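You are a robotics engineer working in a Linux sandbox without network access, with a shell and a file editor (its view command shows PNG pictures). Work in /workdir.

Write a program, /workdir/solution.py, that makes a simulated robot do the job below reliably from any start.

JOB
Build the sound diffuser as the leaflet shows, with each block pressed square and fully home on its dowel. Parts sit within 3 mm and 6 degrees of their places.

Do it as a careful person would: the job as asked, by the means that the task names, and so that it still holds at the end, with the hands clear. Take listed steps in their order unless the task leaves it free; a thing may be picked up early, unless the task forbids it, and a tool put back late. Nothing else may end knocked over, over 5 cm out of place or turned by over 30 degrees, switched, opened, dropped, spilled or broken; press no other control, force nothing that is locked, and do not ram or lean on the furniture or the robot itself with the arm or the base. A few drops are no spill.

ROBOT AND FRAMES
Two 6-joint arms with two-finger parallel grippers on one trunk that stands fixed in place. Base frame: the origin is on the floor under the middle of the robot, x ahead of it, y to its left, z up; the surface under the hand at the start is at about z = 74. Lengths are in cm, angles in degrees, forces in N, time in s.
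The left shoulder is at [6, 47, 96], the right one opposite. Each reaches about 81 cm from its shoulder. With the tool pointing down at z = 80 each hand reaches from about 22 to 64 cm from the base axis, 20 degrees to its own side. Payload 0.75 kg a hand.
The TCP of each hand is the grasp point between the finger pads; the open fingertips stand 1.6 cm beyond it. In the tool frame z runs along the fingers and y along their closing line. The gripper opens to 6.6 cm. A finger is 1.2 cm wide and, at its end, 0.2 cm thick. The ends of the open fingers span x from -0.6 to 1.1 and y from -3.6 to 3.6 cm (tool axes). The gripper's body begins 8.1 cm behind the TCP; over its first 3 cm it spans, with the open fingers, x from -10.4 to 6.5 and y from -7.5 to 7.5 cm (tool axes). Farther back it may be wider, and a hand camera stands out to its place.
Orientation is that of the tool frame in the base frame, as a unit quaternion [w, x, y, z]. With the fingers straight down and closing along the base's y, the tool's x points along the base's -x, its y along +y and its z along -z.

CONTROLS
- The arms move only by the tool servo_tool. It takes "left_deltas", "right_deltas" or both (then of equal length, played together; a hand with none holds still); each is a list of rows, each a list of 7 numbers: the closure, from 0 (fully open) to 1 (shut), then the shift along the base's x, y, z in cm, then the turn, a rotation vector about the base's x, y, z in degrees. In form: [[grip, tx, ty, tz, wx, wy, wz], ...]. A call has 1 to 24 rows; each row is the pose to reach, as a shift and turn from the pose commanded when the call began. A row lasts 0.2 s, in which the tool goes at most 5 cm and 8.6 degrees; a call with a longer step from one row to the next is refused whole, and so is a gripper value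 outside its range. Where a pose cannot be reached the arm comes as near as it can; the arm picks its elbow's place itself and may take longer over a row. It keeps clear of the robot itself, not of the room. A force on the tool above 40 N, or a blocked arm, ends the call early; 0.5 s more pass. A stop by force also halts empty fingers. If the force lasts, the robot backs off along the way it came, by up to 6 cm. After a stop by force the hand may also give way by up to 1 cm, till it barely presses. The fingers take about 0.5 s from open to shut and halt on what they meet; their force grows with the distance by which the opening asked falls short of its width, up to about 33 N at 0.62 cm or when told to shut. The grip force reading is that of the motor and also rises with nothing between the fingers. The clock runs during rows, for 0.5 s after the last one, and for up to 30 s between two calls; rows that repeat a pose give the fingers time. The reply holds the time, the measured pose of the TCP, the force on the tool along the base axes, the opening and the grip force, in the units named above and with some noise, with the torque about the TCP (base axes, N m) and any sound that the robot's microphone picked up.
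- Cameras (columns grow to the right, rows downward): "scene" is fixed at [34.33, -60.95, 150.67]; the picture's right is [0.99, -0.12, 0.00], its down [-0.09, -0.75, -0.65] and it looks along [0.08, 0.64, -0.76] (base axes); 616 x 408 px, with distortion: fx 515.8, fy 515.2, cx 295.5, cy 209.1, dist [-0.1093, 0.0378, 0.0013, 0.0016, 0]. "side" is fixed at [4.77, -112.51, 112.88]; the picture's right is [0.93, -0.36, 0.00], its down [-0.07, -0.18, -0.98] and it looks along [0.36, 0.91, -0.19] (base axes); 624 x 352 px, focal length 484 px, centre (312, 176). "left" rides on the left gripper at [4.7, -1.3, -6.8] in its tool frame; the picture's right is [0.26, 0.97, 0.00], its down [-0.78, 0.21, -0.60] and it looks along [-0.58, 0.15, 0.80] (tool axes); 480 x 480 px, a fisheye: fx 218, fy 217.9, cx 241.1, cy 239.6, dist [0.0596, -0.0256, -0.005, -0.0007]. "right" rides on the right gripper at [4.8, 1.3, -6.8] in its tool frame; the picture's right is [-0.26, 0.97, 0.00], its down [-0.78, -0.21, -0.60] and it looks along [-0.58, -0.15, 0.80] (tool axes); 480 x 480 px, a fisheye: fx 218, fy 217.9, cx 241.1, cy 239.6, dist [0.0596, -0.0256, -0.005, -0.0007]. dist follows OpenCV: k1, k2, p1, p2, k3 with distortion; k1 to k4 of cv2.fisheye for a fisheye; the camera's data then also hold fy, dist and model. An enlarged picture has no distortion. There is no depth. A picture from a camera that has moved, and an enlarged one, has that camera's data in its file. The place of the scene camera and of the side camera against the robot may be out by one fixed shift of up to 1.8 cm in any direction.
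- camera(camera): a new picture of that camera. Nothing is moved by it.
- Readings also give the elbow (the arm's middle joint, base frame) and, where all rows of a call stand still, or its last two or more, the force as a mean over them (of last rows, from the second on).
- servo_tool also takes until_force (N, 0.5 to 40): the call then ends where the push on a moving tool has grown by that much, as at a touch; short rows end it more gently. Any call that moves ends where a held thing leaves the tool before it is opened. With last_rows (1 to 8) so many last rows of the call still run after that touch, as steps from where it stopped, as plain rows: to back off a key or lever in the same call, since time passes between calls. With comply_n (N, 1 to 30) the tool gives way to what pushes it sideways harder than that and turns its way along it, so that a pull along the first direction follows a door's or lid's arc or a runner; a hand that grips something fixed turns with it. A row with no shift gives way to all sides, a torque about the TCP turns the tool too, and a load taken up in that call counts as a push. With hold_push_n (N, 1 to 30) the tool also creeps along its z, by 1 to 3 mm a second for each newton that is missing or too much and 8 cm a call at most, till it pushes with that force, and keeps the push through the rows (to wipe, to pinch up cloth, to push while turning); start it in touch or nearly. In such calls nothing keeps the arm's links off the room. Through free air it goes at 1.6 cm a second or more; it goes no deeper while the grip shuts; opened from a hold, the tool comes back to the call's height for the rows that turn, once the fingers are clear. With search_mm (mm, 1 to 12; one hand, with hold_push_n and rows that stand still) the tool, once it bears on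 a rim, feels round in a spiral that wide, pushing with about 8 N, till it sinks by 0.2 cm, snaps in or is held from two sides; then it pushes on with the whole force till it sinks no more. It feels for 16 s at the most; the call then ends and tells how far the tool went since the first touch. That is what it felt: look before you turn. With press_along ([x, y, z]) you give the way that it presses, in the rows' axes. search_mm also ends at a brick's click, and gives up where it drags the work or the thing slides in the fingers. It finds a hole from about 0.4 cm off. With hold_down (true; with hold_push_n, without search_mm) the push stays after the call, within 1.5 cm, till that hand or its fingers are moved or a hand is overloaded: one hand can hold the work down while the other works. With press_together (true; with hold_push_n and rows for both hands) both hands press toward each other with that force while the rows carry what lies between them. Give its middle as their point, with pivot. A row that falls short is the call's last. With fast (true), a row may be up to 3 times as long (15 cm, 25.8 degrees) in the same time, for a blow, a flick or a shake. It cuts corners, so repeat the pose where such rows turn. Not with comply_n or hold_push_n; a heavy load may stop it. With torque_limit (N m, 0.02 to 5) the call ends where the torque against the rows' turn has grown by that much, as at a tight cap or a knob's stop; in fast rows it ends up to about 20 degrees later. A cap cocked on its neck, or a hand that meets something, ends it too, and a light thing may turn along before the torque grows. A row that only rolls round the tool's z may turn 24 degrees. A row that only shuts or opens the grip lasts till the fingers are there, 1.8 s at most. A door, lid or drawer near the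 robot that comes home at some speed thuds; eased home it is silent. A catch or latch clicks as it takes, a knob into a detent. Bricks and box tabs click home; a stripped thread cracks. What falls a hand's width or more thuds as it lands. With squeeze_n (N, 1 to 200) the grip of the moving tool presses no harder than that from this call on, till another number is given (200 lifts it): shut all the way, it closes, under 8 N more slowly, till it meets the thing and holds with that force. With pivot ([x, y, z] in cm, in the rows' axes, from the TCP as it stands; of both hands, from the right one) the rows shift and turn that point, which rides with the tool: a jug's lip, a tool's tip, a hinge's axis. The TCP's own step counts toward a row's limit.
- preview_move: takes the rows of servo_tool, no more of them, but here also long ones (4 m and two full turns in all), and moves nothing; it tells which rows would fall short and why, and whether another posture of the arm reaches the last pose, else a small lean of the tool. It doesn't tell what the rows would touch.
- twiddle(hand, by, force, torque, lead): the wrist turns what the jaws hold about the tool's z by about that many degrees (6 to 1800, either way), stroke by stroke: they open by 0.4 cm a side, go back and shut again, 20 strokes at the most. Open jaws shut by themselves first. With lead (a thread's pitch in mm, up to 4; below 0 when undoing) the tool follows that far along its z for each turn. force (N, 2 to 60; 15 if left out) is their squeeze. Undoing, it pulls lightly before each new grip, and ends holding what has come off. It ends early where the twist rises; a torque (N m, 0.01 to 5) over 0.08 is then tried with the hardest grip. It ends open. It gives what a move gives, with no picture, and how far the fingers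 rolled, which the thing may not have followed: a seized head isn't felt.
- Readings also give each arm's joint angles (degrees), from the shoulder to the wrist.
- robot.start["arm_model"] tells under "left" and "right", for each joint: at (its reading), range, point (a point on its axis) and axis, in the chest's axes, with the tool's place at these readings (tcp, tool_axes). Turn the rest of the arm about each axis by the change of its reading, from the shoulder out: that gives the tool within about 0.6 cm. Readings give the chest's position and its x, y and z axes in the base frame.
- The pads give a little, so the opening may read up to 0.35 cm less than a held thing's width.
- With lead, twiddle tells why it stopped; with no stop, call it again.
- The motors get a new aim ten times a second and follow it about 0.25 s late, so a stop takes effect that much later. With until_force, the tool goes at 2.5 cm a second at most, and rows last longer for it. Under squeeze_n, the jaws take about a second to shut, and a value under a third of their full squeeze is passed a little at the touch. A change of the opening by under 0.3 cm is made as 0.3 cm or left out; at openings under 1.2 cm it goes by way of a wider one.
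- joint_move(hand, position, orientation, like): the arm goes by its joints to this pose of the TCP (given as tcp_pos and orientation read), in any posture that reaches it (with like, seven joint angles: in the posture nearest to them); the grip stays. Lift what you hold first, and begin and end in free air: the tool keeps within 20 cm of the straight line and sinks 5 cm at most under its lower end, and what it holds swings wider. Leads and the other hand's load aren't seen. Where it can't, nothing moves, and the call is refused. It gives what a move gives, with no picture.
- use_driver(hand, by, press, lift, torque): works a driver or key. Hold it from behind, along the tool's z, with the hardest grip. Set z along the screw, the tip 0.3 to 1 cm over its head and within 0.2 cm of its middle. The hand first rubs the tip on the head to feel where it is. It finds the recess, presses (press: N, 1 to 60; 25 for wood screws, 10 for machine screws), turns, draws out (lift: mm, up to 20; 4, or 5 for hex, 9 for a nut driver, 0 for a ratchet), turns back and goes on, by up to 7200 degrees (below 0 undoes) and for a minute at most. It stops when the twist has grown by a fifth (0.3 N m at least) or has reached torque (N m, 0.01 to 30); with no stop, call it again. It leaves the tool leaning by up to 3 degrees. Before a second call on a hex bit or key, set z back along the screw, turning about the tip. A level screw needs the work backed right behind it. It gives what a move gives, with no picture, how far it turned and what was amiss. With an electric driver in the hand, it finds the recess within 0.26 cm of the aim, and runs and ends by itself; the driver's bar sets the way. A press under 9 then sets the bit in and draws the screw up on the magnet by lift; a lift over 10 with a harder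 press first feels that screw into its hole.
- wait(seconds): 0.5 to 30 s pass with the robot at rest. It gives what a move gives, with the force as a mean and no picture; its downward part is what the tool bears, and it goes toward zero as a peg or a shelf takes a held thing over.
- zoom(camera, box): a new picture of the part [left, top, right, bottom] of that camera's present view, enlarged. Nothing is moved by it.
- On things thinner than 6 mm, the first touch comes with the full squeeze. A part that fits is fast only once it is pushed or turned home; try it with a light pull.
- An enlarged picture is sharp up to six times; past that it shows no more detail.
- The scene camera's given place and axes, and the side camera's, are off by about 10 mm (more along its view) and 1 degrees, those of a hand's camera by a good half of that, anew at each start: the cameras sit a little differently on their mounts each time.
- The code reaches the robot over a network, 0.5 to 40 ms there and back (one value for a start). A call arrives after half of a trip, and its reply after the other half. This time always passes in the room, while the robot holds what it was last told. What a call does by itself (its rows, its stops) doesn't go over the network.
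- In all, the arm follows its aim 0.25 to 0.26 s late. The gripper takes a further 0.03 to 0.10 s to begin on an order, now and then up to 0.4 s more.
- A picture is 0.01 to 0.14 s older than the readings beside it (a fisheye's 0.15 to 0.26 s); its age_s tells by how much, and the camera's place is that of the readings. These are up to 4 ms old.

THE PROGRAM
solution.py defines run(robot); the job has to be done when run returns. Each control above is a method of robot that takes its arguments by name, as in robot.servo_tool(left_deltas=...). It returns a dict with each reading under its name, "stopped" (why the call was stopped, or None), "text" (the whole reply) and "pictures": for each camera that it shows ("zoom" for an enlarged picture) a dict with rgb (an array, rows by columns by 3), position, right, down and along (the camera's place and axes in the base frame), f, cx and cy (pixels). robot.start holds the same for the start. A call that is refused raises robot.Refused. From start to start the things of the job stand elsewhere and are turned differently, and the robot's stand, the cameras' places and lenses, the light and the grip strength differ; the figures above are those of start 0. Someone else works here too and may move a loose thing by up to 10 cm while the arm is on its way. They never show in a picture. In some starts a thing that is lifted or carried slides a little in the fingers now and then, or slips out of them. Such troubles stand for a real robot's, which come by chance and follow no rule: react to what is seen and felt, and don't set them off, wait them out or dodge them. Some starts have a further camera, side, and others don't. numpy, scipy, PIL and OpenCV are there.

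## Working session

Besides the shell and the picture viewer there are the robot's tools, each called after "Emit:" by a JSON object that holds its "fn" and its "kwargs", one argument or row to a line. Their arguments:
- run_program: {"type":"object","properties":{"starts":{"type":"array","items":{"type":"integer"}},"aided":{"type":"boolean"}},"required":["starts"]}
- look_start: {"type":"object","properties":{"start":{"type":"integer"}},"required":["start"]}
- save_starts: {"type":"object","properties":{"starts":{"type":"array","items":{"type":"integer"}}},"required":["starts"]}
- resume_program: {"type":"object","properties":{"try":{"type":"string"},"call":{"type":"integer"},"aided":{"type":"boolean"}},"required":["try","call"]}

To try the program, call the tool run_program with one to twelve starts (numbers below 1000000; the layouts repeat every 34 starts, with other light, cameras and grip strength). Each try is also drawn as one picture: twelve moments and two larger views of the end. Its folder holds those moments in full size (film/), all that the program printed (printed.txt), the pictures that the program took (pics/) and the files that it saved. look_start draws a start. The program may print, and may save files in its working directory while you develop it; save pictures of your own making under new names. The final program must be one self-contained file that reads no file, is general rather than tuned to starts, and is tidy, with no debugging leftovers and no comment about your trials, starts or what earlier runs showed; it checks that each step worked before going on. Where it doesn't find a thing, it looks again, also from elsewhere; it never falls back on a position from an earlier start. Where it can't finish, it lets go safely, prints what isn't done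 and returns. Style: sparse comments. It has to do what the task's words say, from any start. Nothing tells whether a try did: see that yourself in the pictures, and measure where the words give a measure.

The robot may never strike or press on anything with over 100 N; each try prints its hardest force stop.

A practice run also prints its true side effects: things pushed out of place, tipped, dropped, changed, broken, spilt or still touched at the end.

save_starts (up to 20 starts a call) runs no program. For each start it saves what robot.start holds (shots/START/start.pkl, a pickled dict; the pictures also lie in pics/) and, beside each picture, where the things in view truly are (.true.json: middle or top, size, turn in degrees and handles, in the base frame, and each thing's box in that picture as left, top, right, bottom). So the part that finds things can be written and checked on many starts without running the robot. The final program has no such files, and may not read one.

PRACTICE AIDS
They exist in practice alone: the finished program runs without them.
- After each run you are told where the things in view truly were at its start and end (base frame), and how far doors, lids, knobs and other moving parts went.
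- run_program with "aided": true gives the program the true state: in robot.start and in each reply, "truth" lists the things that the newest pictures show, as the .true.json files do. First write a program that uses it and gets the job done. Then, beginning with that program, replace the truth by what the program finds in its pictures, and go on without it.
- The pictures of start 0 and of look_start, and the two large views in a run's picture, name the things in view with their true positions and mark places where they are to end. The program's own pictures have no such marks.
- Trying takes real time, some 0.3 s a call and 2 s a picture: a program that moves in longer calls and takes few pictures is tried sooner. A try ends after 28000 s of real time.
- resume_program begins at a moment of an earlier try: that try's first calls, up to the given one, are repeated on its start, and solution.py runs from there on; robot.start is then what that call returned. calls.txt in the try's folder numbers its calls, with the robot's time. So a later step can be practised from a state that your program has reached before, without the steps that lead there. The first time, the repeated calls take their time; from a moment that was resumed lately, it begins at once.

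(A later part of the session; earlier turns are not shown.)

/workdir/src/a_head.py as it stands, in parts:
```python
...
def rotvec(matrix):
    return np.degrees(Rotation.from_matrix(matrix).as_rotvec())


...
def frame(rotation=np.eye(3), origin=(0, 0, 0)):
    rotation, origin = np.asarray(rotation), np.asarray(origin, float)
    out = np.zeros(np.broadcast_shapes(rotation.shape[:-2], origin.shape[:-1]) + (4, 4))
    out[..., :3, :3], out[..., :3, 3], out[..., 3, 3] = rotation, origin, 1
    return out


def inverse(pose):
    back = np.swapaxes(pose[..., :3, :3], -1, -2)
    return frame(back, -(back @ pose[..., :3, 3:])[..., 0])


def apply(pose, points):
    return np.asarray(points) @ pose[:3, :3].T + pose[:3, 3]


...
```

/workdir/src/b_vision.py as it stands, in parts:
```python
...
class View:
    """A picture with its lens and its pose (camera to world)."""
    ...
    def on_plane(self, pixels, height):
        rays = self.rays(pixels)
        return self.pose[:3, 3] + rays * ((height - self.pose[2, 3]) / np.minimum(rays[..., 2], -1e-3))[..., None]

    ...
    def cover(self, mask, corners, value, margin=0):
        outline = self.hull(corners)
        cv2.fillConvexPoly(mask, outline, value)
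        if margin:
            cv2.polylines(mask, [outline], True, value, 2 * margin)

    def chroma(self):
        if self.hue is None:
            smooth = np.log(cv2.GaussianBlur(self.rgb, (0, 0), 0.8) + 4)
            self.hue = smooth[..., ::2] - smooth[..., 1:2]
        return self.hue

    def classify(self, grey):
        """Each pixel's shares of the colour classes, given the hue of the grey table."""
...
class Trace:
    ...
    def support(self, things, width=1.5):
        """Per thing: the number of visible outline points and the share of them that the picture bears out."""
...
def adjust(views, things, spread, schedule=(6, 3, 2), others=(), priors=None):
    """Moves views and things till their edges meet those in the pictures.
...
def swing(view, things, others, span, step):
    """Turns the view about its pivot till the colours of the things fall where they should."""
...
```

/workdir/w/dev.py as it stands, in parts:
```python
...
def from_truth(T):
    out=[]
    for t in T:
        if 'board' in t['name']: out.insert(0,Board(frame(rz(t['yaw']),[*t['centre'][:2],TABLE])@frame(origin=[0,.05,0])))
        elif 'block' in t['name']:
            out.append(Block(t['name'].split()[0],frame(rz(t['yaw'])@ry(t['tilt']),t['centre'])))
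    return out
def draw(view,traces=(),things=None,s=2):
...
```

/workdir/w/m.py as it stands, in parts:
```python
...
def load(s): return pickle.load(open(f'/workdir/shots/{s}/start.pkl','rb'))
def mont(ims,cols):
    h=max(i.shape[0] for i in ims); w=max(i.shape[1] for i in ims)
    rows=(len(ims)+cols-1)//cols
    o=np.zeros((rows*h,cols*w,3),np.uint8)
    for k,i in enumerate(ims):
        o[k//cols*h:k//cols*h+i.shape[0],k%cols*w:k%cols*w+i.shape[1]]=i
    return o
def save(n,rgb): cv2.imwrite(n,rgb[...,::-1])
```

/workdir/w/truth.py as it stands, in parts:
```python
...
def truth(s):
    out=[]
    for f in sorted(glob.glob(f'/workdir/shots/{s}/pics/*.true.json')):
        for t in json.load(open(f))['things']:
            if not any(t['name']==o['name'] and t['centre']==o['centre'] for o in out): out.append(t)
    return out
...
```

```bash
cd /workdir; cat src/b_vision.py
```

```text
# ---------------------------------------------------------------- things

def box_edges(half, lift=0.0):
    """Rows of start, end and the two face normals for the twelve edges of a box."""
    out = []
    for a in range(3):
        b, c = (a + 1) % 3, (a + 2) % 3
        for sb, sc in itertools.product((-1, 1), repeat=2):
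            first, second = sb * np.eye(3)[b], sc * np.eye(3)[c]
            middle = first * half[b] + second * half[c] + lift * EZ
            run = np.eye(3)[a] * half[a]
            out.append([middle - run, middle + run, first, second])
    return np.array(out)


CORNERS = np.array(list(itertools.product((-1, 1), repeat=3)), float)


class Block:
    """Its frame lies in its middle; z runs from the hole to the top."""

    def __init__(self, kind, pose):
        self.kind, self.pose = kind, pose
        self.length = LENGTH[kind]
        self.half = np.array([SIDE, SIDE, self.length]) / 2
        self.edges = box_edges(self.half)
        self.cell = None
        self.hole_odds = 0.0

    def boxes(self):
        return [(self.pose, self.half)]

    def corners(self):
        return apply(self.pose, CORNERS * self.half)

    def outline(self, eye):
        return self.edges, np.full(12, CLASSES.index(self.kind))


class Board:
    """Its frame lies on the table under its middle; the yellow plate is on its -y side."""
    kind = "board"

    def __init__(self, pose):
        self.pose = pose
        self.dowels = np.array([cell_centre(c) for c in CELLS])
        inner = []
        for turn in rz(np.arange(4) * 90.0):
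            ends = np.array([[INNER, -INNER, RIM], [INNER, INNER, RIM], EZ, -EX])
            inner.append(ends @ turn.T)
        self.edges = np.concatenate([box_edges([OUTER, OUTER, RIM / 2], RIM / 2), inner])

    def boxes(self):
        out = [(self.pose @ frame(origin=FLOOR / 2 * EZ), np.array([OUTER, OUTER, FLOOR / 2]))]
        for turn in rz(np.arange(4) * 90.0):
            middle = turn @ [(OUTER + INNER) / 2, 0, RIM / 2]
            out.append((self.pose @ frame(turn, middle), np.array([(OUTER - INNER) / 2, OUTER, RIM / 2])))
        return out

    def corners(self):
        return apply(self.pose, (CORNERS + EZ) * [OUTER, OUTER, RIM / 2])

    def outline(self, eye):
        """The frame's edges and, as seen from eye, the flanks and heads of the dowels."""
        toward = unit((eye - self.dowels) * [1, 1, 0])
        across = np.cross(EZ, toward)
        up = np.broadcast_to(EZ, toward.shape)
        shoulder = self.dowels + (DOWEL_TOP - 0.08) * EZ
        steep = unit(eye - shoulder)[:, 2:] > 0.97
        rows = []
        for sign in (-1, 1):
            flank = sign * across * DOWEL_RADIUS
            rows.append([self.dowels + flank + (FLOOR + 0.3) * EZ, shoulder + flank, toward, sign * across - toward])
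        for angle in (-60, 0, 60, 120, 180, 240):
            out = -toward @ rz(angle).T
            run = 0.16 * np.cross(EZ, out)
            point = shoulder + DOWEL_RADIUS * out
            shown = steep | (abs(angle) < 90)
            rows.append([point - run * shown, point + run * shown, up, out - 3 * up])
        rows = np.concatenate([np.stack(r, axis=1) for r in rows])
        kinds = np.r_[np.full(len(self.edges), NEUTRAL), np.full(len(rows), CLASSES.index("cream"))]
        return np.concatenate([self.edges, rows]), kinds


def hidden(points, eye, boxes):
    """Which of the points lie behind one of the boxes as seen from eye."""
    if not boxes:
        return np.zeros(len(points), bool)
    poses = np.array([b[0] for b in boxes])
    halves = np.array([b[1] for b in boxes])[:, None] - 0.03
    start = (points[None] - poses[:, None, :3, 3]) @ poses[:, :3, :3]
    run = (eye - points)[None] @ poses[:, :3, :3]
    run = np.where(np.abs(run) < 1e-9, 1e-9, run)
    a, b = (-halves - start) / run, (halves - start) / run
    enter, leave = np.minimum(a, b).max(-1), np.maximum(a, b).min(-1)
    return ((enter < leave) & (leave > 0) & (enter < 1)).any(0)


# ---------------------------------------------------------------- pictures

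CLASSES = ("cream", "teal", "orange", "brown", "neutral")
NEUTRAL = 4
# Log red and log blue against green, relative to the grey table: mean, spread along and across the hue.
HUES = {"cream": ((0.10, -0.27), 0.11, 0.045), "teal": ((-0.85, 0.08), 0.33, 0.09),
        "orange": ((0.66, -0.50), 0.20, 0.11), "brown": ((0.25, -0.05), 0.09, 0.06),
        "neutral": ((0.0, 0.02), 0.05, 0.05)}


class View:
    """A picture with its lens and its pose (camera to world)."""

    def __init__(self, picture):
        self.rgb = np.asarray(picture["rgb"], np.float32)
        self.size = np.array(self.rgb.shape[1::-1])
        self.focal = np.array([picture["f"], picture.get("fy", picture["f"])], float)
        self.centre = np.array([picture["cx"], picture["cy"]], float)
        self.model, self.dist = picture.get("model"), picture.get("dist")
        u, _, vt = np.linalg.svd(np.column_stack([picture[k] for k in ("right", "down", "along")]))
        self.pose = frame(u @ vt, picture["position"])
        self.pivot = np.zeros(3)
        self.clear = np.zeros(self.rgb.shape[:2], np.uint8)
        self.clear[2:-2, 2:-2] = 1
        if self.model == "fisheye":
            rows, columns = np.indices(self.clear.shape)
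            self.clear[np.hypot(columns - self.centre[0], rows - self.centre[1]) > 1.1 * self.focal[0]] = 0
        self.logs = np.log(self.rgb + 10)
        self.hue = self.shares = None

    def lens(self, points):
        """Pixels of points given in the camera's frame."""
        xy, z = points[..., :2], points[..., 2]
        if self.model == "fisheye":
            r = np.maximum(norm(xy), 1e-9)
            angle = np.arctan2(r, z)
            bent = angle * np.polyval(np.r_[self.dist[::-1], 1], np.minimum(angle, 1.3) ** 2)
            flat = xy * (bent / r)[..., None]
        else:
            flat = xy / np.maximum(z, 1e-3)[..., None]
            if self.model == "radial":
                k1, k2, p1, p2, k3 = self.dist
                x, y = flat[..., 0], flat[..., 1]
                r2 = np.minimum(x * x + y * y, 1.0)
                skew = np.stack([2 * p1 * x * y + p2 * (r2 + 2 * x * x), p1 * (r2 + 2 * y * y) + 2 * p2 * x * y], -1)
                flat = flat * np.polyval([k3, k2, k1, 1], r2)[..., None] + skew * (r2 < 1)[..., None]
        return flat * self.focal + self.centre

    def project(self, points):
        return self.lens((np.asarray(points) - self.pose[:3, 3]) @ self.pose[:3, :3])

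    def rays(self, pixels):
        flat = (np.asarray(pixels, float) - self.centre) / self.focal
        guess = flat.copy()
        for _ in range(6):
            if self.model == "fisheye":
                r = np.maximum(norm(guess), 1e-9)[..., None]
                local = np.concatenate([guess * np.sin(r) / r, np.cos(r)], -1)
            else:
                local = np.concatenate([guess, np.ones_like(guess[..., :1])], -1)
            guess += flat - (self.lens(local) - self.centre) / self.focal
        return unit(local) @ self.pose[:3, :3].T

    def on_plane(self, pixels, height):
        rays = self.rays(pixels)
        return self.pose[:3, 3] + rays * ((height - self.pose[2, 3]) / np.minimum(rays[..., 2], -1e-3))[..., None]

    def pick(self, image, pixels):
        """Interpolated values at the pixels; zero outside the picture."""
        flat = np.clip(pixels, -9, 9999).reshape(-1, 2).astype(np.float32)
        count = len(flat)
        grid = np.resize(flat, (count // 1000 + 1, 1000, 2)) if count else np.zeros((1, 1, 2), np.float32)
        values = cv2.remap(image, grid, None, cv2.INTER_LINEAR)
        return values.reshape((-1,) + image.shape[2:])[:count].reshape(pixels.shape[:-1] + image.shape[2:])

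    def is_clear(self, pixels):
        return self.pick(self.clear, pixels) > 0

    def hull(self, corners):
        """The outline in pixels of a convex thing."""
        steps = np.linspace(0, 1, 9)[:, None, None]
        pairs = np.array(list(itertools.combinations(corners, 2)))
        pixels = self.project(pairs[:, 0] + steps * (pairs[:, 1] - pairs[:, 0])).reshape(-1, 2)
        return cv2.convexHull(np.clip(pixels, -3000, 3000).round().astype(np.int32))

    def cover(self, mask, corners, value, margin=0):
        outline = self.hull(corners)
        cv2.fillConvexPoly(mask, outline, value)
        if margin:
            cv2.polylines(mask, [outline], True, value, 2 * margin)

    def chroma(self):
        if self.hue is None:
            smooth = np.log(cv2.GaussianBlur(self.rgb, (0, 0), 0.8) + 4)
            self.hue = smooth[..., ::2] - smooth[..., 1:2]
        return self.hue

    def classify(self, grey):
        """Each pixel's shares of the colour classes, given the hue of the grey table."""
        hue = self.chroma() - np.float32(grey)
        grain = (1.0 / (self.rgb[..., 1] + 8)) ** 2
        odds = []
        for name in CLASSES:
            mean, along, across = HUES[name]
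            way = unit(np.array(mean))
            off = hue - np.float32(mean)
            a, b = off @ np.float32(way), off @ np.float32([-way[1], way[0]])
            va, vb = along ** 2 + grain, across ** 2 + grain
            odds.append((1 + (a * a / va + b * b / vb) / 6) ** -4 / np.sqrt(va * vb))
        total = sum(odds) + 0.05
        self.shares = [np.float32(o / total) for o in odds]

    def share(self, kinds, pixels):
        out = np.zeros(pixels.shape[:-1], np.float32)
        for k in np.unique(kinds):
            out[kinds == k] = self.pick(self.shares[k], pixels[kinds == k])
        return out


class Trace:
    """Points along the visible edges of some things, and the picture's edges found across them."""

    def __init__(self, view, things, boxes, reach):
        eye = view.pose[:3, 3]
        parts = [t.outline(apply(inverse(t.pose), eye)) for t in things]
        owner = np.concatenate([np.full(len(p[0]), i) for i, p in enumerate(parts)])
        local, kinds = np.concatenate([p[0] for p in parts]), np.concatenate([p[1] for p in parts])
        poses = np.array([t.pose for t in things])[owner]
        world = np.einsum("eij,ekj->eki", poses[:, :3, :3], local)
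        world[:, :2] += poses[:, None, :3, 3]
        facing = np.einsum("ekj,ej->ek", world[:, 2:], eye - world[:, 0]) > 0
        sight = unit(world[:, :2] - eye)
        length = norm(sight[:, 0] - sight[:, 1]) * view.focal[0]
        spacing = 4.0 * max(1.0, view.focal[0] / 400) ** 0.5
        counts = np.where(facing.any(1) & (length > 1.0), np.clip(length / spacing, 1, 40), 0).astype(int)
        edge = np.repeat(np.arange(len(counts)), counts)
        share = (np.arange(len(edge)) - (np.cumsum(counts) - counts)[edge] + 0.5) / counts[edge]
        points = world[edge, 0] + share[:, None] * (world[edge, 1] - world[edge, 0])
        keep = view.is_clear(view.project(points))
        keep[keep] = ~hidden(points[keep], eye, boxes)
        edge, share, points = edge[keep], share[keep], points[keep]
        pixels = view.project(points)
        tangent = unit(view.project(points + 0.01 * unit(world[edge, 1] - world[edge, 0])) - pixels)
        normal = tangent[:, ::-1] * [1, -1]
        outward = unit(world[edge, 2]) + unit(world[edge, 3])
        flip = ((view.project(points + 0.01 * outward) - pixels) * normal).sum(1) < 0
        normal[flip] *= -1
        self.view, self.owner, self.kinds, self.edge = view, owner[edge], kinds[edge], edge
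        self.local = local[edge, 0] + share[:, None] * (local[edge, 1] - local[edge, 0])
        self.pixels, self.normal, self.crease = pixels, normal, facing.all(1)[edge]
        self.search(tangent, reach)

    def search(self, tangent, reach):
        view, count = self.view, len(self.pixels)
        steps = np.arange(-reach - 3, reach + 3.1, 0.5)
        line = self.pixels[:, None] + steps[:, None] * self.normal[:, None]
        sideways = np.where(self.kinds == 0, 0.7, 1.3)[:, None, None] * tangent[:, None]
        rgb = sum(view.pick(view.rgb, line + k * sideways) for k in (-1, 0, 1)) / 3
        slope = norm(rgb[:, 4:] - rgb[:, :-4])[:, 3:-3]
        logs = np.log(rgb + 10)
        change = (logs[:, 10:] - logs[:, :-10])
        contrast = np.hypot(change.mean(-1), 2 * change.std(-1))
        own = view.share(self.kinds, line)
        inside, outside = own[:, :-10], own[:, 10:]
        fits = np.where(self.crease[:, None], 0.4 * inside * outside, inside * (1 - 0.8 * outside))
        darker = inside * np.where(self.crease[:, None], 0.3, np.where(change.mean(-1) > 0, 1.0, 0.15))
        fits = np.where((self.kinds == NEUTRAL)[:, None], darker, fits)
        sharp = slope / (rgb[:, 5:-5].mean(-1) + 15)
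        score = np.minimum(np.minimum(contrast, 1.5 * sharp) / 0.35, 1) * (0.04 + fits)
        clear = view.is_clear(line)
        score *= clear[:, :-10] & clear[:, 10:]
        left, middle, right = slope[:, :-2], slope[:, 1:-1], slope[:, 2:]
        score = score[:, 1:-1] * ((middle >= left) & (middle > right))
        offset = steps[6:-6] + 0.25 * np.clip((right - left) / np.maximum(2 * middle - left - right, 1e-6), -1, 1)
        best = np.argsort(-score, axis=1)[:, :4]
        rows = np.arange(count)[:, None]
        self.offsets, self.scores = offset[rows, best], score[rows, best]

    def residuals(self, things, width):
        """For each point: its place, the way to the likeliest picture edge, and the weight of that."""
        poses = np.array([t.pose for t in things])[self.owner]
        points = np.einsum("eij,ej->ei", poses[:, :3, :3], self.local) + poses[:, :3, 3]
        moved = ((self.view.project(points) - self.pixels) * self.normal).sum(1)
        gaps = self.offsets - moved[:, None]
        weights = self.scores / (1 + (gaps / width) ** 2) ** 2
        best = weights.argmax(1)[:, None]
        return points, np.take_along_axis(gaps, best, 1)[:, 0], np.take_along_axis(weights, best, 1)[:, 0]

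    def support(self, things, width=1.5):
        """Per thing: the number of visible outline points and the share of them that the picture bears out."""
        _, gaps, weights = self.residuals(things, width)
        outline = ~self.crease
        count = np.bincount(self.owner[outline], minlength=len(things))
        good = np.bincount(self.owner[outline], np.minimum(weights[outline] / 0.3, 1), len(things))
        return count, good / np.maximum(count, 1)


def adjust(views, things, spread, schedule=(6, 3, 2), others=(), priors=None):
    """Moves views and things till their edges meet those in the pictures.

    spread gives, for each that may move, its likely error in cm and degrees (world axes).
    Returns the last traces and the remaining spreads.
    """
    movers = list(spread)
    slot = {m: 6 * i for i, m in enumerate(movers)}
    priors = {m: (priors or {}).get(m, m.pose) for m in movers}
    pivots = {m: frame(origin=getattr(m, "pivot", np.zeros(3))) for m in movers}
    stiffness = np.concatenate([1 / np.asarray(spread[m], float) ** 2 for m in movers])
    columns = np.array([slot.get(t, -1) for t in things])
    for reach in schedule:
        boxes = [b for t in (*things, *others) for b in t.boxes()]
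        traces = [Trace(v, things, boxes, reach) for v in views]
        for width in np.geomspace(max(reach * 0.8, 1.3), max(reach * 0.35, 1.0), 4):
            matrix = np.diag(stiffness)
            pull = stiffness * np.concatenate([between(m.pose @ pivots[m], priors[m] @ pivots[m]) for m in movers])
            for trace in traces:
                view = trace.view
                points, gaps, weights = trace.residuals(things, width)
                shifts = view.project(points[:, None] + 1e-3 * np.eye(3)) - view.project(points)[:, None]
                slope = np.einsum("eij,ej->ei", shifts, trace.normal) / 1e-3
                rows = np.zeros((len(points), len(stiffness)))
                if view in slot:
                    lever = points - apply(view.pose, view.pivot)
                    rows[:, slot[view]:slot[view] + 6] = -np.c_[slope, np.radians(np.cross(lever, slope))]
                free = np.flatnonzero(columns[trace.owner] >= 0)
                lever = points[free] - np.array([t.pose[:3, 3] for t in things])[trace.owner[free]]
                rows[free[:, None], columns[trace.owner[free], None] + np.arange(6)] = \
                    np.c_[slope[free], np.radians(np.cross(lever, slope[free]))]
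                weighted = rows.T * weights / width ** 2
                matrix += weighted @ rows
                pull += weighted @ gaps
            step = np.linalg.solve(matrix, pull)
            for m in movers:
                m.pose = nudged(m.pose @ pivots[m], step[slot[m]:slot[m] + 6]) @ inverse(pivots[m])
    left = np.sqrt(np.diag(np.linalg.inv(matrix)))
    return traces, {m: left[slot[m]:slot[m] + 6] for m in movers}


def swing(view, things, others, span, step):
    """Turns the view about its pivot till the colours of the things fall where they should."""
    trace = Trace(view, things, [b for t in (*things, *others) for b in t.boxes()], 1)
    use = ~trace.crease & (trace.kinds != NEUTRAL)
    if use.sum() < 20:
        return
    points = trace.residuals(things, 1)[0][use]
    inset, kinds = 3.0 * trace.normal[use], trace.kinds[use]
    ticks = np.arange(-(span // step), span // step + 1) * step
    turns = np.array(list(itertools.product(ticks, ticks, ticks[len(ticks) // 2 % 2::2])))
    axes = view.pose[:3, :3]
    pivot = apply(view.pose, view.pivot)
    local = (points - pivot) @ axes @ rot(turns) + view.pivot
    pixels = view.lens(local).transpose(1, 0, 2)
    gain = view.share(kinds, pixels - inset[:, None]) - view.share(kinds, pixels + inset[:, None])
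    best = turns[np.argmax(gain.mean(0) - 0.01 * (norm(turns) / span) ** 2)]
    view.pose = nudged(view.pose @ frame(origin=view.pivot), np.r_[0, 0, 0, axes @ best]) @ frame(origin=-view.pivot)
```

```bash
cd /workdir; cat src/x_base.py; cat w/m.py w/truth.py w/dev.py w/fing.py
```

```text
import numpy as np, cv2, time, pickle
from scipy.spatial.transform import Rotation as Rot
def rz(a):
    a=np.radians(a); c,s=np.cos(a),np.sin(a); return np.array([[c,-s,0],[s,c,0],[0,0,1]])
def ry(a):
    a=np.radians(a); c,s=np.cos(a),np.sin(a); return np.array([[c,0,s],[0,1,0],[-s,0,c]])
def rx(a):
    a=np.radians(a); c,s=np.cos(a),np.sin(a); return np.array([[1,0,0],[0,c,-s],[0,s,c]])
def quat(q): return Rot.from_quat([q[1],q[2],q[3],q[0]]).as_matrix()
def rv(R): return np.degrees(Rot.from_matrix(R).as_rotvec())
def vr(v): return Rot.from_rotvec(np.radians(v)).as_matrix()
LO=np.array([-175,-104,2,-175,-105,-175.]); HI=np.array([175,70,178,175,126,175.])
class Kin:
    def __init__(s,side):
        s.sg=1 if side=='right' else -1
        s.base=np.array([6,-47*s.sg,96.]); s.U=30.594; s.b=11.31; s.F=30.; s.H=19.97
    def canon(s,j): return np.array([j[0]*s.sg,j[1],j[3],j[4]*s.sg,j[5],j[6]*s.sg])
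    def frames(s,q):
        R1=rz(q[0]); Ru=R1@ry(q[1]+s.b); e=s.base+s.U*Ru[:,2]; Rf=R1@ry(q[1]+q[2]); w=e+s.F*Rf[:,2]
        R5=Rf@rz(q[3]); R=R5@ry(q[4])@rz(q[5]); p=w+s.H*R[:,2]
        ax=np.array([[0,0,1],R1[:,1],R1[:,1],Rf[:,2],R5[:,1],R[:,2]]); pt=np.array([s.base,s.base,e,w,w,w])
        return p,R,ax,pt
    def fk(s,q): return s.frames(q)[:2]
    def jac(s,q):
        p,R,ax,pt=s.frames(q); return np.vstack([np.cross(ax,p-pt).T,ax.T])
    def ik(s,p,R,near=None):
        w=np.asarray(p)-s.H*R[:,2]-s.base; az=np.degrees(np.arctan2(w[1],w[0])); r=np.hypot(w[0],w[1]); d=np.hypot(r,w[2])
        c=(d*d-s.U**2-s.F**2)/(2*s.U*s.F)
        if abs(c)>1: return None
        g=np.arccos(c); u=np.degrees(np.arctan2(r,w[2])-np.arctan2(s.F*np.sin(g),s.U+s.F*np.cos(g)))
        q2=u-s.b; q4=np.degrees(g)+s.b
        W=(rz(az)@ry(q2+q4)).T@R
        a=np.degrees([np.arctan2(W[1,2],W[0,2]),np.arccos(np.clip(W[2,2],-1,1)),np.arctan2(W[2,1],-W[2,0])])
        b=np.array([(a[0]+360)%360-180,-a[1],(a[2]+360)%360-180])
        S=[np.r_[az,q2,q4,x] for x in (a,b)]
        S=[q for q in S if (q>LO).all() and (q<HI).all()]
        if not S: return None
        return min(S,key=lambda q:abs(q[3]) if near is None else np.abs(q-near).max())
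def tool(az,tilt,roll=0):
    """fingers lean by tilt towards azimuth az, camera underneath at roll 0"""
    return rz(az)@ry(180-tilt)@rz(roll)
class Arm:
    def __init__(s,robot,side,log):
        s.robot=robot; s.side=side; s.k=Kin(side); s.log=log; s.grip=0.
        s.read(robot.start); s.cp=s.p.copy(); s.cR=s.R.copy()
    def read(s,r):
        s.r=r; s.p=np.array(r[s.side+'_tcp_pos']); s.R=quat(r[s.side+'_orientation']); s.j=s.k.canon(r[s.side+'_joint angles'])
        s.f=np.array(r[s.side+'_wrist_force']); s.t=np.array(r[s.side+'_torque']); s.gap=r[s.side+'_finger_gap']
    def rows(s,poses,**kw):
        for i in range(0,len(poses),24):
            ch=poses[i:i+24]
            rows=[[float(s.grip),*map(float,p-s.cp),*map(float,rv(R@s.cR.T))] for p,R in ch]
            r=s.robot.servo_tool(**{s.side+'_deltas':rows},**kw); s.cp,s.cR=ch[-1][0].copy(),ch[-1][1].copy(); s.read(r)
            s.log.append(dict(kind='move',side=s.side,cp=s.cp,cR=s.cR,r=r))
            if r['stopped']: print('stopped',r['stopped']); return r
        return r
    def path(s,f,speed=1.,hold=1):
        ts=np.linspace(0,1,41); P=[f(t) for t in ts]
        L=np.r_[0,np.cumsum([max(np.linalg.norm(b[0]-a[0])/4.5,np.linalg.norm(rv(b[1]@a[1].T))/8,1e-6) for a,b in zip(P,P[1:])])]
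        n=int(np.ceil(L[-1]/speed*1.2))+1
        u=np.arange(1,n+1)/n; u=0.65*u+0.35*(0.5-0.5*np.cos(np.pi*u))
        out=[f(np.interp(x*L[-1],L,ts)) for x in u]
        return out+[out[-1]]*hold
    def movej(s,q,**kw):
        q0=s.k.ik(s.cp,s.cR,s.j)
        return s.rows(s.path(lambda t:s.k.fk(q0+(q-q0)*t)),**kw)
    def go(s,p,R,**kw):
        q=s.k.ik(p,R); 
        if q is None: print('no ik',p); return None
        return s.movej(q,**kw)
    def line(s,p,R=None,speed=.6,hold=1,**kw):
        R=s.cR if R is None else R; p0,R0=s.cp,s.cR; w=rv(R@R0.T); p=np.asarray(p,float)
        return s.rows(s.path(lambda t:(p0+(p-p0)*t,vr(w*t)@R0),speed,hold),**kw)
    def set_grip(s,g,**kw):
        s.grip=g; return s.rows([(s.cp,s.cR)],**kw)
    def pic(s,tag=''):
        r=s.robot.camera(camera=s.side); s.log.append(dict(kind='pic',side=s.side,pic=r['pictures'][s.side],r=s.r,cp=s.cp,cR=s.cR,tag=tag,truth=r.get('truth'))); return r['pictures'][s.side]
    def zoom(s,box,tag=''):
        r=s.robot.zoom(camera=s.side,box=box); s.log.append(dict(kind='zoom',side=s.side,pic=r['pictures']['zoom'],r=s.r,tag=tag)); return r['pictures']['zoom']
def settle(a,p,R,n=4,tol=0.1,atol=0.5,gain=1.0):
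    for i in range(n):
        e=np.asarray(p)-a.p; w=rv(R@a.R.T)
        if np.linalg.norm(e)<tol and np.linalg.norm(w)<atol: break
        a.line(a.cp+gain*e,vr(gain*w)@a.cR)
    return np.asarray(p)-a.p, rv(R@a.R.T)
np.set_printoptions(precision=2,suppress=True,linewidth=200)
OUT=open('out.txt','w')
def P(*a): print(*a,file=OUT,flush=True)
import pickle, numpy as np, cv2, sys
def load(s): return pickle.load(open(f'/workdir/shots/{s}/start.pkl','rb'))
def mont(ims,cols):
    h=max(i.shape[0] for i in ims); w=max(i.shape[1] for i in ims)
    rows=(len(ims)+cols-1)//cols
    o=np.zeros((rows*h,cols*w,3),np.uint8)
    for k,i in enumerate(ims):
        o[k//cols*h:k//cols*h+i.shape[0],k%cols*w:k%cols*w+i.shape[1]]=i
    return o
def save(n,rgb): cv2.imwrite(n,rgb[...,::-1])
import json,glob
def truth(s):
    out=[]
    for f in sorted(glob.glob(f'/workdir/shots/{s}/pics/*.true.json')):
        for t in json.load(open(f))['things']:
            if not any(t['name']==o['name'] and t['centre']==o['centre'] for o in out): out.append(t)
    return out
if __name__=='__main__':
    from m import *
    for s in range(34):
        T=truth(s); d=load(s)
        b=[t for t in T if t['name']=='diffuser board'][0]
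        from collections import Counter
        bl=[t for t in T if 'block' in t['name']]
        print(s,b['centre'],b['size'],b['yaw'],dict(Counter((t['name'][:3],t['tilt'],t['size'][2]) for t in bl)).values(), 'x',min(t['centre'][0] for t in bl),max(t['centre'][0] for t in bl),'y',min(t['centre'][1] for t in bl),max(t['centre'][1] for t in bl),list(d['pictures'])[3:],d['chest position'],d['arm_model']['left']['point'][1], set(t['name'] for t in T if 'block' not in t['name'])-{'diffuser board'})
import sys,os,pickle,time,glob
SRC='/workdir/src/'
for _f in sorted(glob.glob(SRC+'[a-w]_*.py')): exec(compile(open(_f).read(),_f,'exec'))
from m import load,mont,save
from truth import truth
np.set_printoptions(precision=2,suppress=True,linewidth=200)
def from_truth(T):
    out=[]
    for t in T:
        if 'board' in t['name']: out.insert(0,Board(frame(rz(t['yaw']),[*t['centre'][:2],TABLE])@frame(origin=[0,.05,0])))
        elif 'block' in t['name']:
            out.append(Block(t['name'].split()[0],frame(rz(t['yaw'])@ry(t['tilt']),t['centre'])))
    return out
def draw(view,traces=(),things=None,s=2):
    im=cv2.resize(np.clip(255*(view.rgb/255)**.8,0,255).astype(np.uint8),None,fx=s,fy=s,interpolation=cv2.INTER_CUBIC)
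    m=cv2.resize(view.clear,None,fx=s,fy=s,interpolation=cv2.INTER_NEAREST)==0
    im[m]=im[m]*0.8+np.array([0,0,50])
    for tr in traces:
        P,g,w=tr.residuals(things,1.5); U=(view.project(P)+.5)*s-.5
        for u,ww in zip(U,w): cv2.circle(im,tuple(int(x) for x in u.round()),1,(0,255,0) if ww>.15 else (255,255,0) if ww>.03 else (255,0,0),-1)
    return im
from dev import *
L=pickle.load(open('../runs/008_start0/log.pkl','rb'))['log']
def quat(q): return Rotation.from_quat([q[1],q[2],q[3],q[0]]).as_matrix()
# sections: z, x-, x+, inner, outer
SEC=np.array([[1.6,-.6,.6,0,.2],[-3.4,-2.85,2.3,.35,2.55],[-5.3,-3.5,3.55,.5,2.95],[-6.5,-3.0,3.0,.6,2.9],[-8.1,-2.1,2.1,.7,2.9]])
def pieces(gap):
    out=[]
    for s in (-1,1):
        R=[np.array([[x,s*(gap/2+y),z] for x in (a,b) for y in (i,o)]) for z,a,b,i,o in SEC]
        out+=[np.vstack(p) for p in zip(R,R[1:])]
    return out
ims=[]
for e in [e for e in L if e['kind']=='pic' and e['tag']=='gap'][0:6:2]+[e for e in L if e['kind']=='pic' and e['tag']=='gap'][5:]:
    v=View(e['pic']); r=e['r']; T=frame(quat(r['right_orientation']),r['right_tcp_pos']); v.pose=inverse(T)@v.pose
    im=np.clip(255*(v.rgb/255)**.5,0,255).astype(np.uint8)
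    for p in pieces(r['right_finger_gap']): cv2.polylines(im,[v.hull(p)],True,(0,255,0))
    ims.append(im)
print(v.pose)
row=[]
for e in [e for e in L if e['kind']=='side'][0::2]:
    v=View(e['pic']); r=e['r']; T=frame(quat(r['right_orientation']),r['right_tcp_pos'])
    im=np.clip(255*(v.rgb/255)**.5,0,255).astype(np.uint8)
    B=[((0,0,-9.6),(2.3,7.5,1.5)),((5.4,1.4,-7.6),(1.1,1,1)),((0,0,-14),(2.6,2,3.5)),((-8.7,0,-12.6),(3,2.1,2.2))]
    tip=v.project(apply(T,[0,0,1.6])); 
    off={0:(349,317),1:(356,309),2:(353,313)}[len(row)]-tip
    for p in pieces(r['right_finger_gap'])+[np.array(c)+CORNERS*h for c,h in B]: cv2.polylines(im,[v.hull(apply(T,p))+off.round().astype(np.int32)],True,(0,255,0))
    row.append(im); print(off)
save('a.png',np.vstack([np.hstack(ims)[:,:1872],np.hstack(row)]))
```

View /workdir/w/a.png

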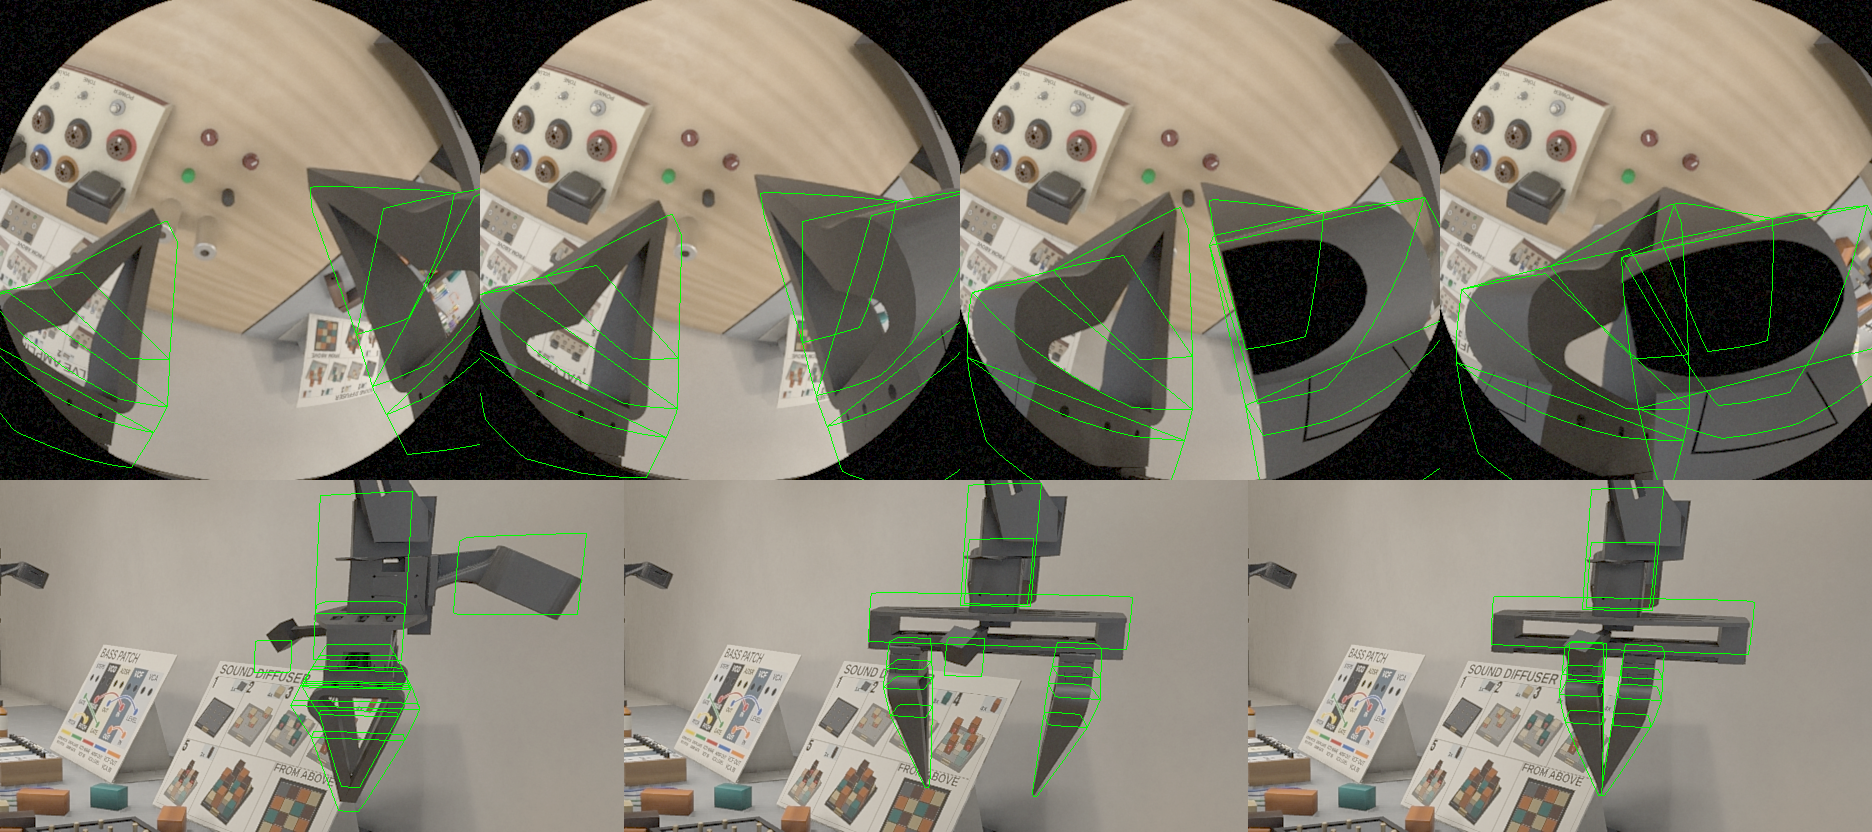

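View /workdir/start0/pics/000_scene.png

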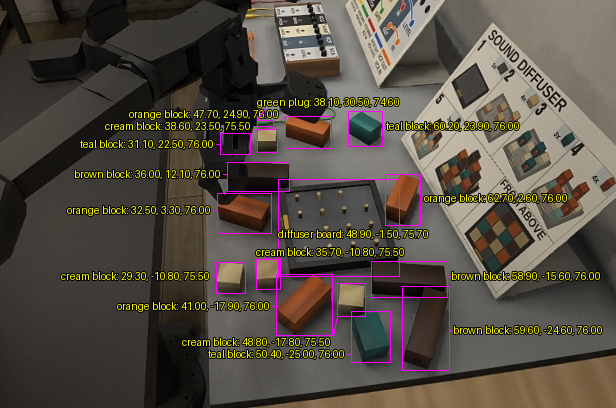

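```bash
cd /workdir/w; cat ../src/x1.py; cat colstat.py; python -c "
from truth import truth
for t in truth(0): print(t)
" | cut -c1-260
```

```text
def run(robot):
    log=[]; A={h:Arm(robot,h,log) for h in ('left','right')}
    T=robot.start['truth']; b=np.array([t for t in T if 'board' in t['name']][0]['centre'])
    rng=np.random.default_rng(1)
    A['left'].go([25,30,104],tool(-40,0))
    for h in ('right','left'):
        a=A[h]; n=0
        while n<22:
            d=rng.uniform(-1,1,2)*10; p=np.array([b[0]+d[0]-2,b[1]+d[1]-6*a.k.sg,rng.uniform(88,102)])
            az=np.degrees(np.arctan2(*(p-a.k.base)[1::-1]))
            R=rz(az+rng.uniform(-60,60))@ry(-rng.uniform(0,40))@rz(rng.uniform(-150,150))@tool(0,0)
            q=a.k.ik(p,R)
            if q is None or q[1]>66 or q[2]<25 or abs(q[4])<15 or abs(q[3])>90 or abs(q[5])>165: continue
            c=p+R@[4.7,1.3*a.k.sg,-6.8]; v=R.T@(b-c); v/=np.linalg.norm(v)
            if v[2]<0.85 or v[0]<-0.42 or p[0]+R[0,2]*2>58: continue
            a.movej(q); a.pic('cal'); n+=1
            print(h,np.round(q,1),np.round(a.j-q,2),np.round(a.p-a.k.fk(a.j)[0],2),a.f)
        a.go([25,-30*a.k.sg,104],tool(40*a.k.sg,0))
    pickle.dump(dict(log=log,start=robot.start),open('log.pkl','wb'))
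import sys; sys.path.insert(0,'../src')
from m import *
from truth import truth
import json
# colour statistics from the start pictures: hand-camera boxes in the true files
rows={k:[] for k in ('cream','teal','orange','brown')}
W=[]
for s in range(34):
    d=load(s)
    for cam in ('left','right'):
        rgb=d['pictures'][cam]['rgb'].astype(np.float32)
        W.append(np.percentile(rgb[60:240,120:360].reshape(-1,3),[50,90],axis=0).ravel())
        hp=rgb-cv2.GaussianBlur(rgb,(0,0),1.0)
        W[-1]=np.r_[W[-1],np.median(np.abs(hp[60:240,120:360]))]
W=np.array(W); np.set_printoptions(precision=2,suppress=True)
print(W.min(0),W.max(0)); print((W[:,0]/W[:,1]).min(),(W[:,0]/W[:,1]).max(),(W[:,2]/W[:,1]).min(),(W[:,2]/W[:,1]).max())
for cam in ('left','right'):
    A=np.array([load(s)['pictures'][cam]['rgb'].max(2) for s in range(34)])
    save(cam+'.png',np.dstack([(A<50).mean(0)*255]*3).astype(np.uint8))
print([ (load(s)['pictures']['left']['f'],load(s)['pictures']['left']['cx'],list(load(s)['pictures']['left']['dist'])[0]) for s in range(5)])
a=np.hstack([cv2.imread('left.png'),cv2.imread('right.png')])
order=np.argsort(W[:,1]); ims=[load(i//2)['pictures'][('left','right')[i%2]]['rgb'] for i in (order[0],order[1],order[-1],np.argmax(W[:,6]),np.argmax(W[:,0]/W[:,2]),np.argmin(W[:,6]))]
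save('a.png',mont([a[:,:480],a[:,480:]]+ims,4))
{'name': 'diffuser board', 'centre': [48.9, -1.5, 75.7], 'size': [19.1, 19.2, 3.5], 'yaw': -90.0, 'tilt': 0, 'foot_top_z': [74.0, 77.5], 'box': [106, 136, 220, 251]}
{'name': 'cream block', 'centre': [48.8, -17.8, 75.5], 'size': [4.0, 4.0, 3.0], 'yaw': 75.0, 'tilt': 0, 'foot_top_z': [74.0, 77.0], 'box': [76, 176, 102, 205]}
{'name': 'cream block', 'centre': [29.3, -10.8, 75.5], 'size': [4.0, 4.0, 3.0], 'yaw': -103.0, 'tilt': 0, 'foot_top_z': [74.0, 77.0], 'box': [96, 69, 138, 111]}
{'name': 'cream block', 'centre': [35.7, -10.8, 75.5], 'size': [4.0, 4.0, 3.0], 'yaw': 87.0, 'tilt': 0, 'foot_top_z': [74.0, 77.0], 'box': [96, 109, 133, 146]}
{'name': 'cream block', 'centre': [38.6, 23.5, 75.5], 'size': [4.0, 4.0, 3.0], 'yaw': -7.0, 'tilt': 0, 'foot_top_z': [74.0, 77.0], 'box': [289, 160, 323, 194]}
{'name': 'teal block', 'centre': [50.4, -25.0, 76.0], 'size': [4.0, 4.0, 6.0], 'yaw': -85.0, 'tilt': 90, 'foot_top_z': [74.0, 78.0], 'box': [45, 178, 80, 209]}
{'name': 'teal block', 'centre': [31.1, 22.5, 76.0], 'size': [4.0, 4.0, 6.0], 'yaw': 17.0, 'tilt': 90, 'foot_top_z': [74.0, 78.0], 'box': [297, 115, 337, 159]}
{'name': 'teal block', 'centre': [60.2, 23.9, 76.0], 'size': [4.0, 4.0, 6.0], 'yaw': -53.0, 'tilt': 90, 'foot_top_z': [74.0, 78.0], 'box': [256, 251, 289, 281]}
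{'name': 'orange block', 'centre': [47.7, 24.9, 76.0], 'size': [4.0, 4.0, 9.0], 'yaw': -33.0, 'tilt': 90, 'foot_top_z': [74.0, 78.0], 'box': [271, 196, 323, 246]}
{'name': 'orange block', 'centre': [41.0, -17.9, 76.0], 'size': [4.0, 4.0, 9.0], 'yaw': -139.0, 'tilt': 90, 'foot_top_z': [74.0, 78.0], 'box': [52, 120, 115, 187]}
{'name': 'orange block', 'centre': [32.5, 3.3, 76.0], 'size': [4.0, 4.0, 9.0], 'yaw': 151.0, 'tilt': 90, 'foot_top_z': [74.0, 78.0], 'box': [164, 85, 225, 150]}
{'name': 'orange block', 'centre': [62.7, 2.6, 76.0], 'size': [4.0, 4.0, 9.0], 'yaw': -109.0, 'tilt': 90, 'foot_top_z': [74.0, 78.0], 'box': [164, 246, 200, 279]}
{'name': 'brown block', 'centre': [36.0, 12.1, 76.0], 'size': [4.0, 4.0, 12.0], 'yaw': -11.0, 'tilt': 90, 'foot_top_z': [74.0, 78.0], 'box': [221, 109, 278, 189]}
{'name': 'brown block', 'centre': [58.9, -15.6, 76.0], 'size': [4.0, 4.0, 12.0], 'yaw': -12.0, 'tilt': 90, 'foot_top_z': [74.0, 78.0], 'box': [91, 202, 116, 221]}
{'name': 'brown block', 'centre': [59.6, -24.6, 76.0], 'size': [4.0, 4.0, 12.0], 'yaw': 60.0, 'tilt': 90, 'foot_top_z': [74.0, 78.0], 'box': [48, 203, 85, 233]}
{'name': 'green plug', 'centre': [38.1, 30.5, 74.6], 'size': [1.2, 1.2, 4.9], 'yaw': -90.0, 'tilt': 90, 'foot_top_z': [74.0, 75.2], 'box': [330, 170, 345, 195]}
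```

```bash
cd /workdir/w; cat > trk.py <<'EOF'
from dev import *
def quat(q): return Rotation.from_quat([q[1],q[2],q[3],q[0]]).as_matrix()
SEC=np.array([[1.6,-.6,.6,0,.2],[-3.4,-2.85,2.3,.35,2.55],[-5.3,-3.5,3.55,.5,2.95],[-6.5,-3.0,3.0,.6,2.9],[-8.1,-2.1,2.1,.7,2.9]])
def pieces(gap):
    out=[]
    for s in (-1,1):
        R=[np.array([[x,s*(gap/2+y),z] for x in (a,b) for y in (i,o)]) for z,a,b,i,o in SEC]
        out+=[np.vstack(p) for p in zip(R,R[1:])]
    return out
def mkview(e):
    v=View(e['pic']); r=e['r']; s=e['side']
    T=frame(quat(r[s+'_orientation']),r[s+'_tcp_pos']); v.read=T; v.mount=inverse(T)@v.pose; v.given=v.pose.copy()
    for p in pieces(r[s+'_finger_gap']): v.cover(v.clear,apply(T,p),0,16)
    v.pivot=apply(inverse(v.mount),[0,0,-14.0])
    return v
def grey(v):
    h=v.chroma(); g=v.rgb[...,1]; m=(v.clear>0)
    ys,xs=np.nonzero(m[::4,::4]); px=np.c_[xs,ys]*4
    P=v.on_plane(px,TABLE); ok=(P[:,0]>30)&(P[:,0]<64)&(abs(P[:,1])<20)
    gg=g[px[:,1],px[:,0]]; ok&=gg>np.percentile(gg[ok],55)
    return np.median(h[px[ok,1],px[ok,0]],0)
if __name__=='__main__':
  for s in map(int,sys.argv[1:]):
    D=pickle.load(open(f'../runs/005_start{s}/log.pkl','rb')); things=from_truth(truth(s))
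    ims=[]; res=[]
    for e in [e for e in D['log'] if e['kind']=='pic']:
        t0=time.time(); v=mkview(e); v.grey=grey(v); v.classify(v.grey); t1=time.time()
        swing(v,things,(),7,1); t2=time.time()
        tr,sp=adjust([v],things,{v:[1,1,1,3,3,3]},(14,8,4,2)); t3=time.time()
        n,sup=tr[0].support(things)
        Tt=v.pose@inverse(v.mount); d=inverse(v.read)@Tt
        print(e['side'][0],d[:3,3],rotvec(d[:3,:3]),'sup %.2f'%((n*sup).sum()/n.sum()),sp[v][:3].max().round(2),v.grey,np.round([t1-t0,t2-t1,t3-t2],2))
        ims.append(draw(v,tr,things,1)); res.append(dict(e=e,pose=v.pose,mount=v.mount,read=v.read,sup=(n*sup).sum()/n.sum()))
    save('a.png',mont(ims[::4],4)); pickle.dump(res,open(f'trk{s}.pkl','wb'))
EOF
python trk.py 0
```

```text
r [-0.54 -0.34  0.52] [-1.51  2.14  2.93] sup 0.84 0.15 [ 0.03 -0.05] [0.08 0.08 0.04]
r [-0.78 -0.06 -0.02] [-2.35  1.05  2.56] sup 0.87 0.06 [ 0.04 -0.06] [0.03 0.1  0.05]
r [-0.71  0.61  0.14] [ 0.67 -3.2   3.49] sup 0.92 0.08 [ 0.03 -0.06] [0.02 0.08 0.05]
r [-0.34  0.43  0.3 ] [-2.49 -1.76  3.55] sup 0.92 0.06 [ 0.03 -0.06] [0.02 0.08 0.05]
r [-0.53  0.31 -0.07] [-0.63 -2.87  3.3 ] sup 0.90 0.1 [ 0.03 -0.06] [0.02 0.08 0.05]
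r [-0.88  0.53 -0.17] [ 1.73 -2.73  2.09] sup 0.94 0.11 [ 0.03 -0.05] [0.02 0.07 0.05]
r [-1.07 -0.01 -0.44] [-1.1  -2.83  3.29] sup 0.89 0.08 [ 0.03 -0.06] [0.02 0.08 0.06]
r [-1.17  0.2  -0.25] [-1.98 -0.39  4.13] sup 0.90 0.07 [ 0.03 -0.06] [0.02 0.08 0.05]
r [-0.56  0.3  -0.22] [-2.05 -2.97  1.98] sup 0.87 0.1 [ 0.04 -0.06] [0.03 0.07 0.05]
r [-1.12  0.04  0.31] [0.72 2.29 2.54] sup 0.86 0.16 [ 0.03 -0.05] [0.02 0.06 0.04]
r [-1.05  0.04  0.21] [0.02 2.46 2.74] sup 0.85 0.12 [ 0.03 -0.05] [0.02 0.06 0.04]
r [-0.9  -0.01 -0.35] [-2.04 -1.57  4.01] sup 0.90 0.05 [ 0.03 -0.06] [0.02 0.06 0.05]
r [-0.79 -0.25  0.14] [-1.7   0.31  4.23] sup 0.92 0.08 [ 0.03 -0.05] [0.03 0.06 0.05]
r [-1.12  0.16  0.11] [0.97 2.07 2.73] sup 0.83 0.06 [ 0.02 -0.03] [0.02 0.06 0.05]
r [-1.06  0.2  -0.25] [-1.23  1.65  3.36] sup 0.88 0.05 [ 0.03 -0.06] [0.02 0.06 0.05]
r [-0.62  0.51  0.  ] [ 0.68 -3.3   2.62] sup 0.87 0.07 [ 0.03 -0.05] [0.02 0.08 0.05]
r [-0.98 -0.21  0.06] [-1.26  1.54  3.58] sup 0.87 0.07 [ 0.03 -0.05] [0.02 0.08 0.06]
r [-1.5  -0.14  0.05] [-0.1  -0.2   4.83] sup 0.81 0.04 [ 0.03 -0.05] [0.03 0.05 0.05]
r [-0.54  0.03 -0.27] [-0.79 -2.34  3.71] sup 0.83 0.15 [ 0.03 -0.05] [0.03 0.05 0.04]
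r [-0.81 -0.07 -0.06] [-2.4  -0.15  3.58] sup 0.85 0.05 [ 0.03 -0.05] [0.03 0.07 0.06]
r [-0.55 -0.19  0.13] [-1.79 -0.44  4.79] sup 0.89 0.05 [ 0.04 -0.06] [0.02 0.08 0.06]
r [-0.72  0.15 -0.45] [-0.71 -2.92  3.21] sup 0.87 0.08 [ 0.03 -0.06] [0.03 0.06 0.05]
l [ 0.75 -0.47 -0.44] [ 0.55 -0.19  2.41] sup 0.90 0.09 [ 0.07 -0.07] [0.02 0.07 0.05]
l [ 0.37 -0.79 -0.43] [-0.69 -0.26  2.27] sup 0.88 0.04 [ 0.07 -0.07] [0.02 0.06 0.05]
l [ 0.78 -0.5  -0.49] [ 0.56 -0.26  2.68] sup 0.92 0.06 [ 0.07 -0.07] [0.02 0.08 0.05]
l [ 0.42 -0.85 -0.44] [-0.73 -0.5   2.33] sup 0.86 0.05 [ 0.06 -0.06] [0.02 0.06 0.05]
l [ 0.33 -0.45 -0.52] [-0.25  0.1   2.18] sup 0.90 0.12 [ 0.07 -0.07] [0.02 0.07 0.05]
l [ 0.49 -0.53 -0.55] [-0.24  0.48  2.22] sup 0.89 0.08 [ 0.07 -0.07] [0.02 0.06 0.05]
l [ 0.35 -0.62 -0.42] [-0.49 -0.2   2.54] sup 0.89 0.06 [ 0.07 -0.07] [0.02 0.08 0.06]
l [ 0.33 -0.71 -0.48] [-0.74 -0.3   2.4 ] sup 0.85 0.06 [ 0.07 -0.07] [0.02 0.08 0.05]
l [ 0.89 -0.7  -0.53] [ 0.7  -1.18  2.43] sup 0.91 0.06 [ 0.07 -0.07] [0.03 0.06 0.05]
l [ 0.72 -0.97 -0.5 ] [-0.24 -1.35  2.38] sup 0.90 0.06 [ 0.07 -0.07] [0.02 0.07 0.05]
l [ 0.83 -0.79 -0.45] [ 0.35 -1.01  2.77] sup 0.91 0.09 [ 0.07 -0.07] [0.02 0.09 0.06]
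l [ 0.7  -1.03 -0.5 ] [-0.38 -1.23  2.34] sup 0.90 0.06 [ 0.07 -0.07] [0.02 0.07 0.05]
l [ 0.42 -0.54 -0.53] [-0.39  0.01  2.15] sup 0.88 0.07 [ 0.06 -0.07] [0.02 0.07 0.05]
l [ 0.88 -0.8  -0.48] [ 0.36 -1.03  2.44] sup 0.89 0.06 [ 0.07 -0.07] [0.03 0.09 0.06]
l [ 0.8  -0.56 -0.43] [ 0.53 -0.41  2.32] sup 0.93 0.09 [ 0.07 -0.07] [0.02 0.07 0.05]
l [ 0.39 -0.61 -0.49] [-0.49 -0.03  1.84] sup 0.88 0.06 [ 0.07 -0.07] [0.03 0.07 0.05]
l [ 0.67 -1.   -0.55] [-0.41 -1.27  2.4 ] sup 0.85 0.06 [ 0.07 -0.07] [0.02 0.05 0.04]
l [ 0.77 -0.67 -0.54] [ 0.47 -0.73  2.48] sup 0.87 0.07 [ 0.07 -0.07] [0.02 0.08 0.05]
l [ 0.3  -0.51 -0.53] [-0.36 -0.27  2.45] sup 0.89 0.1 [ 0.07 -0.07] [0.02 0.06 0.05]
l [ 0.37 -0.81 -0.43] [-0.85 -0.3   2.41] sup 0.88 0.08 [ 0.07 -0.07] [0.02 0.06 0.05]
l [ 0.37 -0.65 -0.62] [-0.62 -0.73  2.18] sup 0.91 0.11 [ 0.07 -0.07] [0.02 0.05 0.04]
l [ 0.34 -0.64 -0.54] [-0.54 -0.05  2.41] sup 0.89 0.05 [ 0.06 -0.07] [0.02 0.08 0.05]
```

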